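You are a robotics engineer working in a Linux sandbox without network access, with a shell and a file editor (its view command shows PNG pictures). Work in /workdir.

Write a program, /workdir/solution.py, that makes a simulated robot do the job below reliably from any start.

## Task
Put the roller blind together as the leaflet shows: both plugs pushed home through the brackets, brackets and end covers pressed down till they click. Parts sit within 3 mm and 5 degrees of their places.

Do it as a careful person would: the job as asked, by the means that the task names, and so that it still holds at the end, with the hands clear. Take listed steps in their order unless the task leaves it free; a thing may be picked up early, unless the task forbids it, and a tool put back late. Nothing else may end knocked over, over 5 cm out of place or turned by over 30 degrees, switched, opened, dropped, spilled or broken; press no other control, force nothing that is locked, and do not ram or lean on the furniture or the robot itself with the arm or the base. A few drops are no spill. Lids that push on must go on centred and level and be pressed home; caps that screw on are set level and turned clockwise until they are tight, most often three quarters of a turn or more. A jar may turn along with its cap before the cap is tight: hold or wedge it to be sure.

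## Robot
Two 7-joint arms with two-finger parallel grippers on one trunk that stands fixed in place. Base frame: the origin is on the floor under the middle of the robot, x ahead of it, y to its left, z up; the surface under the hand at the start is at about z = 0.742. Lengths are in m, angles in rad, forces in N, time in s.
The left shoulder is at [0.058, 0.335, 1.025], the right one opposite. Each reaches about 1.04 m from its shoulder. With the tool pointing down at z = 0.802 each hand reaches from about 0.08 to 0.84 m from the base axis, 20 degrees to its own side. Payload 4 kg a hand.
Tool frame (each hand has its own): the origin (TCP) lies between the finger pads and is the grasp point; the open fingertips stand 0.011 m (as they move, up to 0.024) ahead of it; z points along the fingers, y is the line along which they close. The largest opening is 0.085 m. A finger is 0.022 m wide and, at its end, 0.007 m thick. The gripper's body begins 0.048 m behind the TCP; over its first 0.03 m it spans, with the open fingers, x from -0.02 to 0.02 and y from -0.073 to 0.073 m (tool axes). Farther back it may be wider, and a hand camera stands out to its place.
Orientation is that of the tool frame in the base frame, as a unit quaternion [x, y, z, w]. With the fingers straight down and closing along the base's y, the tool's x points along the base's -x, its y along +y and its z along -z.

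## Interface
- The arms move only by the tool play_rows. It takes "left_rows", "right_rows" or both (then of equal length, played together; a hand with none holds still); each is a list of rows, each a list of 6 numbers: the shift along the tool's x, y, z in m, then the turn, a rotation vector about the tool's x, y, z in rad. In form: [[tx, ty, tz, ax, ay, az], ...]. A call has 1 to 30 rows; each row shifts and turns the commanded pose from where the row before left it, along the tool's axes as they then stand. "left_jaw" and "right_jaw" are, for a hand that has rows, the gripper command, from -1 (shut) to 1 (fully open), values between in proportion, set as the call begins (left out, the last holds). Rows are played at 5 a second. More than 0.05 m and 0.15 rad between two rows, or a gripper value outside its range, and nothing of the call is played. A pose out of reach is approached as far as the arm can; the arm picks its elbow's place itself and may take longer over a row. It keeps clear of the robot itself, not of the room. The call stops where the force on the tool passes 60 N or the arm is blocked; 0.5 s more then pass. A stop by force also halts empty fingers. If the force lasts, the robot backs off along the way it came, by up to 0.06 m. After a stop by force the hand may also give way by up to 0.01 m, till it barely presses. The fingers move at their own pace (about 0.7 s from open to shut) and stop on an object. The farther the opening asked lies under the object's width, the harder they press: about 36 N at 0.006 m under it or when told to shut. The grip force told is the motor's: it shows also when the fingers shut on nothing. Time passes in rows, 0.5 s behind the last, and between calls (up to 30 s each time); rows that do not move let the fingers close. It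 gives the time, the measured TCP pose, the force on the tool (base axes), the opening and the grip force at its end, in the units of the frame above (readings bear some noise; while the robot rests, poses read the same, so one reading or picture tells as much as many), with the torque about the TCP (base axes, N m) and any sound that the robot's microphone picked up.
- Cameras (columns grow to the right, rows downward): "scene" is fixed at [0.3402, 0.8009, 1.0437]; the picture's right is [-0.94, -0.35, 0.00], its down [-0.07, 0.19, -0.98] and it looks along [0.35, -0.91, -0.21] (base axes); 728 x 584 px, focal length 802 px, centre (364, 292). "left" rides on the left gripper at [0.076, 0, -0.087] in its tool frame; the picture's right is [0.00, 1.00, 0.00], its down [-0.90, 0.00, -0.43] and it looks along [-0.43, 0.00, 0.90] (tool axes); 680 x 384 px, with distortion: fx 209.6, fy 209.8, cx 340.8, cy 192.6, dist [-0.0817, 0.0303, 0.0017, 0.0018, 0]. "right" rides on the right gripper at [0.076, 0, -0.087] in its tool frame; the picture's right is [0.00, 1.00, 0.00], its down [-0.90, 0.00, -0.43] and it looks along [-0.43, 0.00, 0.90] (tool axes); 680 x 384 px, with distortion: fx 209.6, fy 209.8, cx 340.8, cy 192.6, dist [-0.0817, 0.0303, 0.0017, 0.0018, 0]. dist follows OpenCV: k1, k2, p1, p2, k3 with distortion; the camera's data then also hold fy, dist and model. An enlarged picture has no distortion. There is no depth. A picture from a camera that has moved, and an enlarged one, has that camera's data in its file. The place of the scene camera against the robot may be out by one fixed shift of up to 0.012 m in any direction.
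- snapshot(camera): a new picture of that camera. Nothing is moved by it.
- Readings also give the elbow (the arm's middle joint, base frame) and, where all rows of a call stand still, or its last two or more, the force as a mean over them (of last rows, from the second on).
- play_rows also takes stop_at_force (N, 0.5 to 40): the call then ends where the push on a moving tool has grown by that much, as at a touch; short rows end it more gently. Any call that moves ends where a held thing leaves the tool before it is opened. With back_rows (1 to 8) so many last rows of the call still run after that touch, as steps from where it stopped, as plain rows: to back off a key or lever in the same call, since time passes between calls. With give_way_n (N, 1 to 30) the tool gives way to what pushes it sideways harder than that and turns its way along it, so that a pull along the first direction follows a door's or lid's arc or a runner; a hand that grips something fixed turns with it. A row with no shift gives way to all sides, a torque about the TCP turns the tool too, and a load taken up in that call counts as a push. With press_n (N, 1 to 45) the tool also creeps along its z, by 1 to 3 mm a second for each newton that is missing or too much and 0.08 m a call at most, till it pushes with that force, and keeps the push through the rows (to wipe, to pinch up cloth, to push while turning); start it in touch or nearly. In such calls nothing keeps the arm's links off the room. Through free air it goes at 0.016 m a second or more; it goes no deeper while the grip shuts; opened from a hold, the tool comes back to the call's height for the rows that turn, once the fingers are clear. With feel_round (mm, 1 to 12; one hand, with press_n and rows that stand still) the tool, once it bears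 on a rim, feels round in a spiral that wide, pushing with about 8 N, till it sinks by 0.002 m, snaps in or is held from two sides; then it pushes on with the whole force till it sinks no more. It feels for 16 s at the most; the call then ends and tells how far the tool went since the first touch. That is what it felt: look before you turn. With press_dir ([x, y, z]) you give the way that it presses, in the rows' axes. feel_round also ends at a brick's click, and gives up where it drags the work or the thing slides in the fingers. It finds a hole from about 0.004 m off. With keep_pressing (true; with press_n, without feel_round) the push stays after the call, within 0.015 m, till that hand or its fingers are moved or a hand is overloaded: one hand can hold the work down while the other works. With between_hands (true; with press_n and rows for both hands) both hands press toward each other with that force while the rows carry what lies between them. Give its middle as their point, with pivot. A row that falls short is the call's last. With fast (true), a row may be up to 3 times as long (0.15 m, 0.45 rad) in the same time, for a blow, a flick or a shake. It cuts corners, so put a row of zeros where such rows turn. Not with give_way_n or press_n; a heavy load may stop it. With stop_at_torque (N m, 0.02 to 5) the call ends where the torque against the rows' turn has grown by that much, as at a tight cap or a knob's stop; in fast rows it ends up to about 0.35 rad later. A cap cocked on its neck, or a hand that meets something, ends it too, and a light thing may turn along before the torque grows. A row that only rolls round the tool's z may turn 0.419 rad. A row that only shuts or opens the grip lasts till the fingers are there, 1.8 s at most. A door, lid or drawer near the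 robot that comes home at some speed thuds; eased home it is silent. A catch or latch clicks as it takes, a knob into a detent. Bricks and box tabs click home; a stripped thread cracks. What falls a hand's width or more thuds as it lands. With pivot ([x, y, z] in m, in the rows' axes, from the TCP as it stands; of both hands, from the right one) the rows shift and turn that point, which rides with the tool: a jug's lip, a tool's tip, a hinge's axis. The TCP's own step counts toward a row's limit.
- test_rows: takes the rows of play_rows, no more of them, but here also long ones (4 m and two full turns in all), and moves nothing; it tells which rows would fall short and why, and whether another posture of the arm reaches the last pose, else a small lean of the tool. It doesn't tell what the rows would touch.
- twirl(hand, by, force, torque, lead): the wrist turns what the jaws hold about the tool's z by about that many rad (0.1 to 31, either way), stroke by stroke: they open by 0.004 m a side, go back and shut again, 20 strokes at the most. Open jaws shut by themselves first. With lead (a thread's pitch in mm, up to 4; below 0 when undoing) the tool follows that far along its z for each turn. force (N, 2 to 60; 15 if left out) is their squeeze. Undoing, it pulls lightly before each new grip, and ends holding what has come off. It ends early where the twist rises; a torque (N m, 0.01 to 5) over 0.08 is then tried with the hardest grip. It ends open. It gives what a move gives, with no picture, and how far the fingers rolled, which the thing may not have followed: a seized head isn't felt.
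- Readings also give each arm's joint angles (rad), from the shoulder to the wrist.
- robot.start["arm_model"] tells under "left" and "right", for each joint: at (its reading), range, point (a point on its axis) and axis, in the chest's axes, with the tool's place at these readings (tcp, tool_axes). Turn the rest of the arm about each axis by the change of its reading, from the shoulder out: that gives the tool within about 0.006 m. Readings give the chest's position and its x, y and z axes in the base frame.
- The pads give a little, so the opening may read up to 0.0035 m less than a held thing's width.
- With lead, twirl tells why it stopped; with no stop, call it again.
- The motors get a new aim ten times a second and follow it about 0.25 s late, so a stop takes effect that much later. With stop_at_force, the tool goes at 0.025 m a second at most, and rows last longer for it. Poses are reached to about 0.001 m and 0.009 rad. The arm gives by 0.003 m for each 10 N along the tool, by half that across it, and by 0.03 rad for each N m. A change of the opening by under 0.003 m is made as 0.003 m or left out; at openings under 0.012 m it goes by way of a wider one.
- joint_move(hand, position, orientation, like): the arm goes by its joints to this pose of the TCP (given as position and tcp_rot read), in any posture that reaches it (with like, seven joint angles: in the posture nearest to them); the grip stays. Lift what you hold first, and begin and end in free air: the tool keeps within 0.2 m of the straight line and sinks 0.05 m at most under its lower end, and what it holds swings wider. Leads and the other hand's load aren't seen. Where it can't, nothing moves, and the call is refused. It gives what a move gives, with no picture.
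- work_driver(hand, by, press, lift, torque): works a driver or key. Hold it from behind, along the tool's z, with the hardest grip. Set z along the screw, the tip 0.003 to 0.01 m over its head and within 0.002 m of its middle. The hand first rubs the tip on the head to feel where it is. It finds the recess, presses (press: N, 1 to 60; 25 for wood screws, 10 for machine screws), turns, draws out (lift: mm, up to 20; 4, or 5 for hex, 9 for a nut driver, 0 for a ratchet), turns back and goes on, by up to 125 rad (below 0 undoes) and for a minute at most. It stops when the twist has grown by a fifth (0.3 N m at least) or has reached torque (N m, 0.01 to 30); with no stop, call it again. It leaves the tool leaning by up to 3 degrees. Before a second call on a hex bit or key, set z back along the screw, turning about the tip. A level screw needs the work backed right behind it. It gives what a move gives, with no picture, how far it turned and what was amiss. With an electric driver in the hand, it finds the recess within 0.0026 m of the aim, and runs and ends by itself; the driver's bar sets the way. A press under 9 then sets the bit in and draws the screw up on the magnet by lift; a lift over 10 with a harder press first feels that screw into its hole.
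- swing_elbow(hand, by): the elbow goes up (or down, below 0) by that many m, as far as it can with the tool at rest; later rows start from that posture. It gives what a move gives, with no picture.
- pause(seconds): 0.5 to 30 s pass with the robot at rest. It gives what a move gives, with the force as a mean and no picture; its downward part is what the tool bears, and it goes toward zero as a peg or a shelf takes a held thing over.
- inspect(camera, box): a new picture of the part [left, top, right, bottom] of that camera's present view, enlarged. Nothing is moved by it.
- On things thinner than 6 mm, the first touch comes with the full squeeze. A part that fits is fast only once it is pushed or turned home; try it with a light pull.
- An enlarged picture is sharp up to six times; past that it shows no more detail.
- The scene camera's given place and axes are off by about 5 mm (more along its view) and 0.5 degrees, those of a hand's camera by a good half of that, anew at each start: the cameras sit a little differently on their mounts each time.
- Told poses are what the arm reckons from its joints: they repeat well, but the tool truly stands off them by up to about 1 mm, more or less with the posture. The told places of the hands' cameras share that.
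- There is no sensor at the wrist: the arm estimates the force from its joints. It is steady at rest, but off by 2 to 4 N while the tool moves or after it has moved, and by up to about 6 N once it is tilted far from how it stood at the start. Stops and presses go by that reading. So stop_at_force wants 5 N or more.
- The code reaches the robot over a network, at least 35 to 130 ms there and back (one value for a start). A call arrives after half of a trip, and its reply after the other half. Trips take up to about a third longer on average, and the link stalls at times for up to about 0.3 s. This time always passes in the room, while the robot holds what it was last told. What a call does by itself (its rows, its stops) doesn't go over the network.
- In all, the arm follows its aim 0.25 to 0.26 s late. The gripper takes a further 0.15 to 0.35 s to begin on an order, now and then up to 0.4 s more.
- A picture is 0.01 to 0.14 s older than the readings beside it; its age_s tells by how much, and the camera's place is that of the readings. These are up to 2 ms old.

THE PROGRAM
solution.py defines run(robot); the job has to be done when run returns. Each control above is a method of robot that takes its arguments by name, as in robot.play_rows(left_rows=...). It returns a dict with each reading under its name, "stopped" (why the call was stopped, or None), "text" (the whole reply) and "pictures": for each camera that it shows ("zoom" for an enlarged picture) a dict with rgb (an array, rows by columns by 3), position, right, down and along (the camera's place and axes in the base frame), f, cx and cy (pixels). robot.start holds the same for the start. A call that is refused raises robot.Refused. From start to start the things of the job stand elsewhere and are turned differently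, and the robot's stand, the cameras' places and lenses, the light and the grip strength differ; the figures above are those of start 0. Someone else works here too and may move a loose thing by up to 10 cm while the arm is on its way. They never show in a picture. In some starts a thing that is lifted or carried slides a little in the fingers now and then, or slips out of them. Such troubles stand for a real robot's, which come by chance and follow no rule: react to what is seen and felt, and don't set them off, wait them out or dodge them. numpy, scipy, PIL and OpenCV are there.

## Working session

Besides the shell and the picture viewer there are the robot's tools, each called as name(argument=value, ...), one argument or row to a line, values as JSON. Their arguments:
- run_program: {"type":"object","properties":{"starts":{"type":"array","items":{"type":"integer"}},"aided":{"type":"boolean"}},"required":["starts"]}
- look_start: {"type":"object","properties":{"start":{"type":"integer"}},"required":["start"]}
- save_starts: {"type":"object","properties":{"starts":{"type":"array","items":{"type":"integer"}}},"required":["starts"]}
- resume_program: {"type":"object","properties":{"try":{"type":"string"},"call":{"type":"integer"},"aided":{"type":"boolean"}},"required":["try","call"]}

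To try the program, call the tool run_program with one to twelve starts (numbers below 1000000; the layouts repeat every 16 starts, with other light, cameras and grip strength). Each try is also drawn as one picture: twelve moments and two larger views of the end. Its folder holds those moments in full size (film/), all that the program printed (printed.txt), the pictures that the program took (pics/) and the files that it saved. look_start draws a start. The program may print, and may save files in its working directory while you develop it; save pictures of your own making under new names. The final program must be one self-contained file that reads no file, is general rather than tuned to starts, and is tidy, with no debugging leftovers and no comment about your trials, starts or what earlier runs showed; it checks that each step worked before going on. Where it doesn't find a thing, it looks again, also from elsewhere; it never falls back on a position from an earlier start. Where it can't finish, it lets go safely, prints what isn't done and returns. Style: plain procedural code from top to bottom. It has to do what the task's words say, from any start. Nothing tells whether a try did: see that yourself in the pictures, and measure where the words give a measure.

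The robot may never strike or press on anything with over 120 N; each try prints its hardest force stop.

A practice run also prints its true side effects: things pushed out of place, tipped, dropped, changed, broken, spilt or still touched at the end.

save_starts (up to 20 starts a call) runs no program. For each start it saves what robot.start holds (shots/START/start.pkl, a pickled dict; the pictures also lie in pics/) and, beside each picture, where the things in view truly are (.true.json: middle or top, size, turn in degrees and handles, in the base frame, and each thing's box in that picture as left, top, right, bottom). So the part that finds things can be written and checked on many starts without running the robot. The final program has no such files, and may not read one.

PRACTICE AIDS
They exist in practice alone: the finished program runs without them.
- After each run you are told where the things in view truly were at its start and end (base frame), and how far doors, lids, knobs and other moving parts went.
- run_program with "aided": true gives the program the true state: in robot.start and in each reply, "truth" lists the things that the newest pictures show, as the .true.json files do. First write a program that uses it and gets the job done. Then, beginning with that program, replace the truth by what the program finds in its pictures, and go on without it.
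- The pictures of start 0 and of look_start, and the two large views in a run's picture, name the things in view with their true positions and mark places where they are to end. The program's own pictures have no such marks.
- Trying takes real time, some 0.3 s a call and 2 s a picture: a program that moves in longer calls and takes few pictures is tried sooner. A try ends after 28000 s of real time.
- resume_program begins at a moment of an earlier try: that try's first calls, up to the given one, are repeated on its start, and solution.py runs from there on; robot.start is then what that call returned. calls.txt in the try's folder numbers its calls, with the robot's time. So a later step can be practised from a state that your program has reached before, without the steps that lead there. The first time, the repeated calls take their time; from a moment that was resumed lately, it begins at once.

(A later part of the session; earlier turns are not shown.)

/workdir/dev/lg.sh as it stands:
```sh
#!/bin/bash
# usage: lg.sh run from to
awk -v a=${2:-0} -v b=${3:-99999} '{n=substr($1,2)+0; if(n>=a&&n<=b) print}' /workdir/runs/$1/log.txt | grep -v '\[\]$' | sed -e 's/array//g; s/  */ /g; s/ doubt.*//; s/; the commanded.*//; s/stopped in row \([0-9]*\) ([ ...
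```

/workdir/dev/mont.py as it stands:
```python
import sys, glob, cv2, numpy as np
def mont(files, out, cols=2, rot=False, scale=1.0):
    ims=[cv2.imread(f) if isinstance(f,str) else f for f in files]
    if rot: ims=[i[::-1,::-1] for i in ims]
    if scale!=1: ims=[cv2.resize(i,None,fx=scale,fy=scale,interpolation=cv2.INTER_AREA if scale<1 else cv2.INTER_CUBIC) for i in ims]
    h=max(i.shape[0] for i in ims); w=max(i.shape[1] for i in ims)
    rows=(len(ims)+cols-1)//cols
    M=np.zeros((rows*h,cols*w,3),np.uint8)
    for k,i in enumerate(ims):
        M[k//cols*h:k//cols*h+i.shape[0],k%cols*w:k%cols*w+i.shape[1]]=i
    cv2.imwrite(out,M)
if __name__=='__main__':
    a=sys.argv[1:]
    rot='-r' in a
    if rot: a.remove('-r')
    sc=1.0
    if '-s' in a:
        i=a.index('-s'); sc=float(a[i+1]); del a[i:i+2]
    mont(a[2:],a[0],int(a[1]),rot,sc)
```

```bash
cd /workdir && W=190 dev/lg.sh 041_start44 733 780 | grep -v -E "rail \[|REFUSED"; echo; W=150 dev/lg.sh 041_start43 | grep -E '!!!|REFUSED|RISK|examine|laid|plan|LOST|down|cover' | cut -c1-190 | head -60
```

```text
[733 1849s] laid [2.5 0.9 0.7][-0.1 -0.1 -0.1] F [ 0.2 -3.5 6.1] gap 50.9 stops so far: 1, the hardest at 60 N
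[750 1877s] cover [(0.8, 0.38, 0.3, ([ 0.65, -0.35])), (0.47, 0.09, 0.09, ([ 0.39, -0.04])), (0.41, 0.08, 0.08, ([0.38, 0.25]))]
[753 1895s] refind cover right 0.47 [ 0.9 -0.8 -0.1][-0.3 3.6 0.3] true[-193.3 -253.2 13.1]
[761 1908s] !!! Trying again: no cover is to be seen
[774 1951s] cover [(0.94, 0.86, 2.13, ([ 0.84, -0.1 ])), (0.36, 0.06, 0.15, ([ 0.82, -0.11])), (0.56, 0.19, 0.14, ([ 0.74, -0.37])), (0.6, 0.23, 0.14, ([ 0.64, -0.42]))]
[778 1973s] refind cover right 0.87 [-0.9 -0.7 0.5][-0.1 -0.1 -0.3] true[ 1.1 -2. 0.7]
[778 1973s] plan cover right [3] cost 1.65 [ 700. -160. 761.7] [60. 0. 0.]

[43 139s] cover [(0.92, 0.81, 0.81, ([ 0.51, -0. ])), (0.86, 0.63, 0.63, ([ 0.54, -0.13])), (0.67, 0.24, 0.23, ([ 0.19, -0.1 ])), (0.53, 0.17, 0.13, (
[53 194s] examine bracket 0.70 0.26 [316.7 238.4 771.1] [ -42.7 63.1 -146.3] true[-277.4 27.1 -14.8]
[53 194s] plan bracket right [13] cost 5.74 [589. 44.4 751. ] [120. 90. 0.]
[61 246s] down [-1.1 -0.4 0.1][-0. -0.1 -0. ] F [-0.3 -0.6 2.7] gap 62.4
[70 272s] laid [ 0.5 1.4 12.1][-0.5 -0.3 -0. ] F [-0.4 -0.7 1.1] gap 42.4 stop7: touch
[75 277s] !!! Trying again: the bracket did not stay where it was laid
[88 302s] RISK right room 0.000 low 0.237 arm 0.514 1 [ 300. -570. 998.] [ 0. -8.6 180. ]
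[91 322s] plan bracket left [15] cost 0.20 None
[97 333s] down [ 0.4 0.4 -0.8][ 0.2 -0.2 -0.1] F [-0.7 1. 2.7] gap 62.4
[103 346s] RISK right room -0.001 low 0.116 arm 0.167 2 [577.1 176.8 888. ] [ 91.7 -35.5 -167. ]
[127 382s] RISK right room 0.001 low 0.137 arm 0.223 1 [ 300. -570. 998.] [ 0. -8.6 180. ]
[135 402s] plan bracket left [10] cost 0.59 None
[141 414s] down [ 0.1 -0.3 0.3][-0.1 0.1 0. ] F [-2.1 3.6 0. ] gap 62.4
[147 426s] RISK right room 0.008 low 0.093 arm 0.200 3 [ 474.5 -204.8 888. ] [ 21.7 17.4 -128.2]
[186 506s] examine roller 0.75 0.37 [407. 102.5 762.5] [87. -0.1 -0.2] true[-202. 187.5 -8.5]
[186 506s] plan roller right [0] cost 0.16 None
[188 521s] RISK right room -0.023 low 0.116 arm 0.379 3 [404.7 102.6 888. ] [ 87. -0.1 169.8]
[195 538s] down [-0.3 0.6 0.2][-0.3 0.1 -0. ] F [ 0.5 -0.3 1.5] gap 65.9
[197 541s] !!! Trying again: the fingers missed the roller
[216 590s] plan roller left [0] cost 0.06 None
[224 611s] down [-0.5 -0.1 0.1][ 0.1 -0.1 -0.1] F [-1.7 2.2 -0.5] gap 66.4
[273 699s] plan spring plug left [3] cost 1.17 None
[279 717s] down [ 0.6 0.2 -0.4][-0.1 0.1 0. ] F [-2.3 3.7 -0.5] gap 55.9
[285 729s] RISK right room -0.002 low 0.095 arm 0.261 3 [494.2 164. 890.2] [ 21.7 17.4 -128.2]
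[307 762s] down [ 0.2 0.3 -0.6][-0.1 0. 0.1] F [ 0.7 -0.5 0.3] gap 66.4
[343 843s] plan idle plug right [1] cost 0.40 None
[349 858s] down [-0.2 -0.2 -0.4][-0.2 -0.1 0.1] F [ 0.7 -0.2 0. ] gap 55.6
[376 911s] down [-0.4 0.1 -0.8][-0.2 0. 0.1] F [-1.5 2.8 1.4] gap 65.9
[406 970s] refind cover right 0.82 [-0.2 -0.8 0.8][-0.1 -0.2 -0.3] true[ 0.6 -1.3 0.6]
[406 970s] plan cover left [3] cost 1.44 None
[413 991s] refind cover left 0.93 [ 0.3 0.8 -2.2][-0.1 -0.3 0.3] true[ 0.8 -0.5 -1.6]
[415 995s] down [ 0.7 0.4 -0.4][ 0. -0. -0.2] F [-0.7 -0.5 -0.2] gap 69.9
[462 1083s] CHECKPOINT ('cover', -1)
[467 1096s] refind cover right 0.16 [ 0. 0.2 -0. ][ 0.3 -0.2 1.5] true[-151.6 -37.3 -0.6]
[474 1110s] !!! Trying again: no cover is to be seen
[486 1136s] cover [(0.89, 0.75, 0.72, ([ 0.69, -0.1 ])), (0.51, 0.18, 0.1, ([ 0.41, -0.42])), (0.6, 0.14, 0.08, ([ 0.52, -0.4 ]))]
[490 1157s] refind cover right 0.83 [-0.4 -0.3 -0.1][-0.1 0.3 -0.1] true[ 0.5 -1.1 0.5]
[490 1157s] plan cover right [4] cost 3.23 [640. -20. 773.5] [30. 0. 0.]
[495 1174s] refind cover right 0.93 [-0.4 0.7 -0.5][-0.1 -0. 0. ] true[ 0.1 -0.5 -0.1]
[498 1179s] down [0.4 1.8 5.3][-0.2 -0.5 -0.2] F [-5.2 -1.4 9.3] gap 70.5
[498 1179s] !!! Trying again: the fingers met something over the cover
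[513 1206s] cover [(0.9, 0.78, 0.74, ([ 0.69, -0.1 ])), (0.57, 0.23, 0.14, ([ 0.42, -0.4 ])), (0.53, 0.18, 0.14, ([ 0.42, -0.34]))]
[517 1228s] refind cover right 0.82 [-0.4 -1.9 -0.9][0.2 0.1 0.3] true[ 0.2 -2.2 0.8]
[517 1228s] plan cover right [3] cost 3.36 [620. -40. 773.5] [150. 0. 0.]
[522 1249s] refind cover right 0.96 [ 0.2 1.7 -1.1][-0.2 -0.4 -0.1] true[ 0.5 -0.5 -0.3]
[525 1254s] down [-0.1 -0.6 12.3][-0.1 -0.7 -0. ] F [-0.5 -2.1 -3. ] gap 70.5 stop4: touch
[525 1254s] !!! Trying again: the fingers met something over the cover
[540 1284s] cover [(0.89, 0.75, 0.71, ([ 0.69, -0.1 ])), (0.52, 0.18, 0.17, ([0.72, 0.15])), (0.61, 0.2, 0.15, ([ 0.42, -0.33])), (0.5, 0.14, 0.14, ([
[544 1305s] refind cover right 0.85 [-0.5 -0.6 -0.1][0.1 0. 0.3] true[ 0.2 -1.1 0.4]
[544 1305s] plan cover right [7] cost 4.42 [640. -20. 759.9] [-150. 90. 0.]
[549 1324s] refind cover right 0.91 [ 0.3 0.1 -0.4][ 0.2 -0.4 -0.3] true[ 0.5 -1. 0. ]
[551 1328s] down [-0.4 1.4 3.3][ 0.1 -0.6 0.4] F [-3.5 0. 5.8] gap 70.7
[558 1349s] laid [0.6 0. 0.4][ 0.1 -0.2 0.1] F [-0.8 0.1 2.1] gap 50.8 stop29: touch
[563 1354s] refind cover right 0.94 [ 1.2 -0. 0.4][-0. -0.3 -0.1] true[-0.8 -0. -0.7]
[563 1354s] plan cover right [3] cost 1.39 None
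[566 1364s] refind cover right 0.94 [-0. 0.3 0.2][-0.1 0.3 0. ] true[-0.8 0.3 -0.5]
[568 1367s] down [-0.1 0.3 0.1][-0.1 -0.2 -0. ] F [ 0.8 -1.9 0.3] gap 70.7
[607 1454s] CHECKPOINT ('cover', 1)
```

```bash
cd /workdir && W=220 dev/lg.sh 041_start43 0 62; W=220 dev/lg.sh 041_start43 170 190;  ls runs/041_start43 | grep -E "c0[45]|c495|c522"; python3 dev/mont.py /tmp/m.jpg 3 runs/041_start43/dbg_*c04[5-9]*.jpg runs/041_start43/dbg_*c05[0-9]*.jpg runs/041_start43/dbg_*c490*.jpg
```

```text
[12 34s] rail [(0.72, 0.48, ([0.41, 0.09])), (0.56, 0.25, ([0.41, 0.04])), (0.52, 0.18, ([0.2 , 0.18])), (0.53, 0.17, ([0.19, 0.32]))]
[16 51s] fingers left 0.87 [-0.7 -0.4 0.7] [-0. 0. 0.]
[26 84s] calibrated left 5 0.94 [412.3 87.8 759.7] [-93.2 -0. 0. ] [ 0.2 -0.4 -0.8] [-0. 0.2 -0.1]
[29 99s] fingers right 0.91 [2.5 0.9 2. ] [ 0. 0. -0.]
[43 139s] calibrated right 5 0.94 [411.9 88.5 760.2] [-93.5 0. 0. ] [-0.9 2.8 -0.5] [ 0. -0.1 -0.3]
[43 139s] bracket [(0.79, 0.51, 0.51, ([0.6 , 0.18])), (0.92, 0.43, 0.43, ([0.34, 0.25])), (0.76, 0.42, 0.42, ([0.59, 0.23])), (0.64, 0.31, 0.3, ([ 0.7 , -0.08]))]
[43 139s] roller [(0.9, 0.73, 0.73, ([0.31, 0.12])), (0.57, 0.2, 0.2, ([0.41, 0.08])), (0.42, 0.09, 0.09, ([0.42, 0.13]))]
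[43 139s] spring plug [(0.88, 0.75, 0.68, ([0.28, 0.42])), (0.48, 0.13, 0.1, ([ 0.34, -0.33])), (0.42, 0.08, 0.08, ([ 0.35, -0.17]))]
[43 139s] idle plug [(0.81, 0.61, 0.6, ([ 0.27, -0.12])), (0.5, 0.13, 0.09, ([ 0.51, -0.35])), (0.4, 0.1, 0.08, ([ 0.42, -0.31]))]
[43 139s] cover [(0.92, 0.81, 0.81, ([ 0.51, -0. ])), (0.86, 0.63, 0.63, ([ 0.54, -0.13])), (0.67, 0.24, 0.23, ([ 0.19, -0.1 ])), (0.53, 0.17, 0.13, ([ 0.42, -0.34]))]
[47 178s] refind bracket left 0.24 [-0.4 1.6 -0.1][-0.1 0.6 0.7] true[-250.1 26.6 5.5]
[53 194s] examine bracket 0.70 0.26 [316.7 238.4 771.1] [ -42.7 63.1 -146.3] true[-277.4 27.1 -14.8]
[53 194s] plan bracket right [13] cost 5.74 [589. 44.4 751. ] [120. 90. 0.]
[59 239s] refind bracket right 0.63 [-2.2 1.1 -0. ][ 0. 0. -18.1] true[-274.3 28.4 -14.8]
[61 246s] down [-1.1 -0.4 0.1][-0. -0.1 -0. ] F [-0.3 -0.6 2.7] gap 62.4
[62 248s] grip [-0.8 -0.9 0.6][ 0.2 0. -0. ] F [-0.1 -0.3 1. ] gap 42.4
[177 478s] fit 0.85 0.93 rail [ 0.9 -0.7 1.6][-0. -0. -0.1] ERR rail [-0.6 0.5 0.3] part [ 0.4 -0.3 0.7] tilt 0
[177 478s] off seat [ 0.2 0.1 -0.2][ 0.4 -0.2 -0.1] clicks 2
[177 478s] CHECKPOINT ('bracket', 1)
[180 490s] refind roller left 0.27 [ 3.7 1.1 -0.6][0.1 0. 0.3] true[-293.8 202.6 9.9]
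[186 506s] examine roller 0.75 0.37 [407. 102.5 762.5] [87. -0.1 -0.2] true[-202. 187.5 -8.5]
[186 506s] plan roller right [0] cost 0.16 None
[188 521s] RISK right room -0.023 low 0.116 arm 0.379 3 [404.7 102.6 888. ] [ 87. -0.1 169.8]
dbg_003_c047_refind.jpg
dbg_004_c053_examine.jpg
dbg_005_c053_examine.jpg
dbg_006_c053_examine.jpg
dbg_007_c059_refind.jpg
dbg_068_c495_refind.jpg
dbg_070_c522_refind.jpg
```

View /tmp/m.jpg

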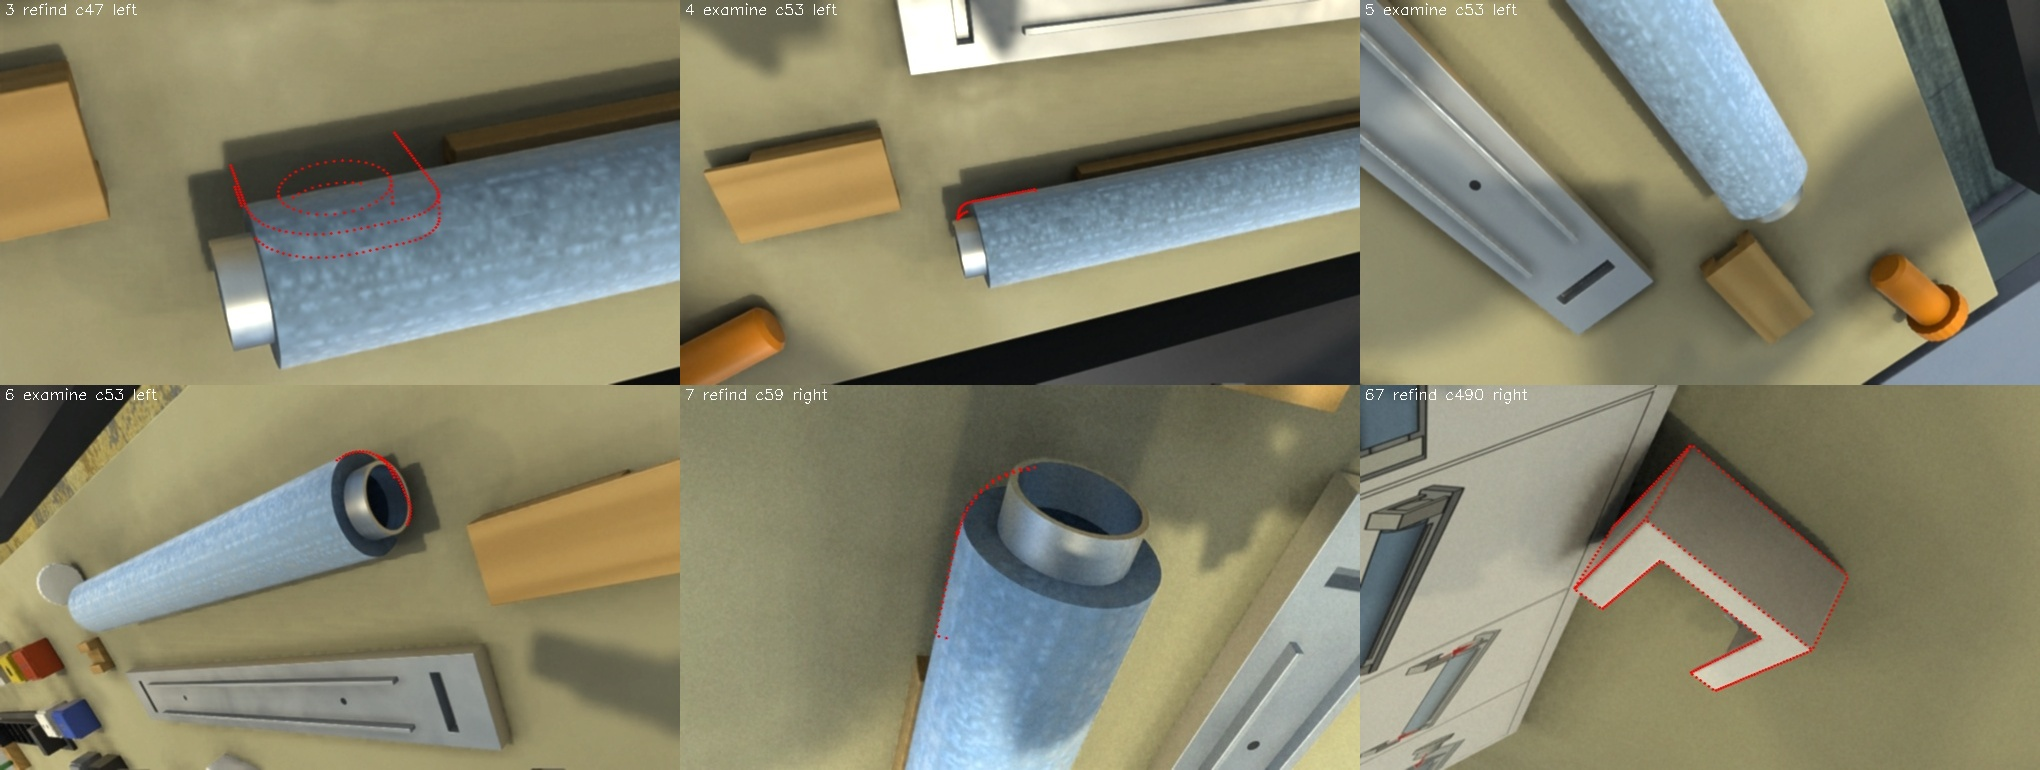

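```bash
cd /workdir && W=200 dev/lg.sh 041_start35 0 35; for s in 34 33; do echo == $s; W=150 dev/lg.sh 041_start$s | grep -B2 -E '!!!|examine' | grep -v -E '^--|rail \[' | cut -c1-150 | head -32; done
```

```text
[12 31s] rail [(0.74, 0.53, ([0.84, 0.16])), (0.7, 0.47, ([0.6 , 0.25])), (0.53, 0.23, ([0.61, 0.17])), (0.56, 0.18, ([ 0.23, -0.26]))]
[15 45s] fingers left 0.9 [-0.3 3.1 1.5] [-0. 0. 0.]
[16 45s] !!! Trying again: the rail is not where it seemed to be
[29 75s] rail [(0.77, 0.55, ([0.6 , 0.25])), (0.61, 0.32, ([0.85, 0.17])), (0.61, 0.32, ([0.61, 0.2 ])), (0.58, 0.29, ([0.6 , 0.29]))]
[32 88s] fingers left 0.88 [ 0.1 0.1 -0.3] [-0. -0. 0.]
== 34
[96 260s] down [ 0.6 -0.6 -0.4][-0.3 0. -0.1] F [-0.2 2. 3.9] gap 62.6
[97 262s] grip [ 0.6 -0.6 -0.1][-0.2 -0. -0.1] F [-0.3 2. 3.9] gap 43.2
[101 271s] !!! Trying again: the bracket slipped out of the fingers
[127 347s] * play_rows stop1: the held thing left the tool
[127 347s] grip [ 3.2 -1. 7.2][-0.3 -0.2 0.1] F [ 0.1 -0.8 1.4] gap 0.0
[128 349s] !!! Trying again: the fingers missed the bracket
[152 414s] refind bracket right 0.81 [-0.8 1.3 0.1][ 0.9 0.3 -0. ] true[-0.2 0.2 0.4]
[155 420s] down [0.7 0.2 5.6][-0.2 0.2 -0.2] F [-0.2 1.9 10. ] gap 63.2
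[155 420s] !!! Trying again: the fingers met something over the bracket
[180 504s] refind bracket left 0.83 [-0. 1.3 0.4][ 0.7 -0.4 0.3] true[ 0.7 -0.1 0.7]
[183 509s] down [0.8 0.6 6.1][-0. 0.1 -0.1] F [-0.4 2.9 11.5] gap 62.9
[183 509s] !!! Trying again: the fingers met something over the bracket
[212 610s] * play_rows stop1: the held thing left the tool
[212 610s] grip [2. 0.9 7.1][-0.1 -0.2 -0.1] F [ 0.1 -0.1 0.9] gap 0.0
[213 612s] !!! Trying again: the fingers missed the bracket
[477 1221s] down [ 0.1 -0.1 -0.8][-0.1 0.1 0.2] F [ 0.7 -0.1 1.9] gap 70.0
[478 1223s] grip [ 0.1 -0.2 -0.4][-0.1 0.1 0.2] F [ 0.7 -0.1 1.9] gap 50.7
[482 1234s] !!! Trying again: the cover slipped out of the fingers
[496 1267s] cover [(0.75, 0.52, 1.25, ([0.65, 0.04])), (0.91, 0.76, 0.96, ([ 0.66, -0.14])), (0.62, 0.2, 0.15, ([ 0.63, -0.37])), (0.46, 0.14, 0.14, (
[499 1288s] refind cover right 0.70 [-1.5 -0.4 -0.5][ 0.2 0.5 -0.5] true[ -4.9 -57. -103.2]
[506 1300s] examine cover 0.75 0.55 [645.1 41.1 764. ] [ 89.6 -0.2 179.9] true[ -4.9 -56.9 -103. ]
[593 1543s] down [-0.1 0. 0.6][ 0.1 -0.1 -0.1] F [-1.5 -1.9 2.8] gap 70.0
[594 1545s] grip [-0. -0.1 1. ][ 0.2 -0.1 -0.2] F [-1.5 -2. 2.9] gap 51.3
[598 1557s] !!! Trying again: the cover slipped out of the fingers
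== 33
[51 174s] down [ 0.5 -0.7 -0. ][ 0.2 -0.1 -0.2] F [ 0.1 -1.4 0. ] gap 62.4
[52 176s] grip [ 0.4 -0.8 -0.1][ 0.1 -0.2 -0.1] F [ 0.2 -1.3 0.2] gap 43.2
[57 186s] !!! Trying again: the bracket slipped out of the fingers
[83 257s] down [ 0.4 0.5 -0.7][ 0.1 0.3 -0. ] F [0.6 0.2 0.9] gap 62.4
[84 258s] grip [ 0.6 0.4 -0.4][ 0.1 0.3 -0. ] F [0.6 0.2 0.9] gap 44.0
[89 272s] !!! Trying again: the bracket slipped out of the fingers
[149 415s] CHECKPOINT ('bracket', -1)
[154 431s] refind bracket right 0.71 [ 0. -2. 0.3][-1. 0.6 0.4] true[ 1.9 -2.4 0.9]
[162 445s] examine bracket 0.73 0.58 [636.2 100.9 750.3] [-55.1 -89.7 61.1] true[-0. -0.1 -0.6]
[169 481s] down [-0.3 0.2 0.2][ 0. -0.2 -0.2] F [-1.1 1.1 1.9] gap 62.4
[170 483s] grip [-0.4 0.2 0.2][ 0. -0.2 -0.2] F [-1.4 1. 1.9] gap 43.6
[172 488s] !!! Trying again: the bracket slipped out of the fingers
[198 565s] down [ 0. -0.7 -0. ][0. 0.1 0. ] F [-1.5 -0.3 1.7] gap 62.0
[199 566s] grip [-0.9 -0.5 -0.1][ 0.1 -0.2 0. ] F [0.9 0.7 1.2] gap 0.0
[200 568s] !!! Trying again: the fingers missed the bracket
[447 1120s] down [ 0.2 -0.3 0.1][-0.1 0. 0. ] F [ 2.2 -1.7 -0.4] gap 70.4
[448 1122s] grip [ 0.3 -0.4 0.3][-0.1 0. 0. ] F [ 2.3 -1.7 -0.4] gap 51.2
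[452 1133s] !!! Trying again: the cover slipped out of the fingers
```

```bash
cd /workdir && W=170 dev/lg.sh 041_start34 110 270 | grep -E "plan|down|grip|laid|RISK"; python3 dev/mont.py /tmp/m.jpg 3 $(ls runs/041_start34/dbg_*c{119,12[0-9],15[0-3],180,20[0-9],23[0-9],24[0-4]}_*.jpg 2>/dev/null | head -6); ls runs/041_start34/dbg_*c{11,12,14,15,17,18,20,23,24}[0-9]_*
```

```text
[119 326s] plan bracket right [] cost 4.65 [673.5 -27.6 742.1] [-141.7 89.2 -4.2]
[126 343s] down [ 0.1 -0.4 -0.5][0.1 0.1 0.1] F [2.6 1.6 2.1] gap 68.0
[127 347s] grip [ 3.2 -1. 7.2][-0.3 -0.2 0.1] F [ 0.1 -0.8 1.4] gap 0.0
[147 398s] plan bracket right [12] cost 4.98 [675.6 9. 741.9] [-150. 90. 0.]
[155 420s] down [0.7 0.2 5.6][-0.2 0.2 -0.2] F [-0.2 1.9 10. ] gap 63.2
[174 481s] plan bracket left [13] cost 5.20 [675.6 9. 741.9] [-150. 90. 0.]
[183 509s] down [0.8 0.6 6.1][-0. 0.1 -0.1] F [-0.4 2.9 11.5] gap 62.9
[203 580s] plan bracket left [] cost 4.89 [653.2 12.8 742.1] [-125.3 89.2 10.6]
[211 606s] down [-0.6 0.8 -0.4][ 0.1 -0. -0.1] F [ 1.1 -0.3 1. ] gap 68.0
[212 610s] grip [2. 0.9 7.1][-0.1 -0.2 -0.1] F [ 0.1 -0.1 0.9] gap 0.0
[233 669s] plan bracket left [] cost 4.98 [673.2 12.7 742.1] [-119.3 89.1 16.9]
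[241 695s] down [ 0.5 -0.3 -0.1][-0.1 0.1 -0. ] F [ 1.4 -0.1 1.1] gap 76.2
[242 697s] grip [ 0.5 -0.4 0.4][-0.1 0.1 -0. ] F [ 1.4 -0.1 1.2] gap 57.5
[248 717s] laid [ 1. -0.2 0.6][-0.1 -0.4 0.2] F [-0.1 -0.9 2.2] gap 57.5 stop28: touch
[253 723s] plan bracket right [10] cost 1.38 None
[261 747s] down [ 0.4 -0.5 -0.1][ 0.1 -0.3 0.2] F [ 0.1 -2.9 2.1] gap 62.6
[262 749s] grip [ 0.1 -0.8 -0.4][-0. 0.1 0.2] F [ 0.5 -2. 2.4] gap 43.2
[268 767s] RISK left room 0.146 low 0.187 arm 0.064 1 [ 479.4 -158.2 959.5] [-30.7 3.4 153.4]
runs/041_start34/dbg_013_c119_refind.jpg
runs/041_start34/dbg_014_c124_refind.jpg
runs/041_start34/dbg_015_c147_refind.jpg
runs/041_start34/dbg_016_c152_refind.jpg
runs/041_start34/dbg_017_c174_refind.jpg
runs/041_start34/dbg_018_c180_refind.jpg
runs/041_start34/dbg_019_c203_refind.jpg
runs/041_start34/dbg_020_c209_refind.jpg
runs/041_start34/dbg_021_c233_refind.jpg
runs/041_start34/dbg_022_c239_refind.jpgls: cannot access 'runs/041_start34/dbg_*c24[0-9]_*': No such file or directory
```

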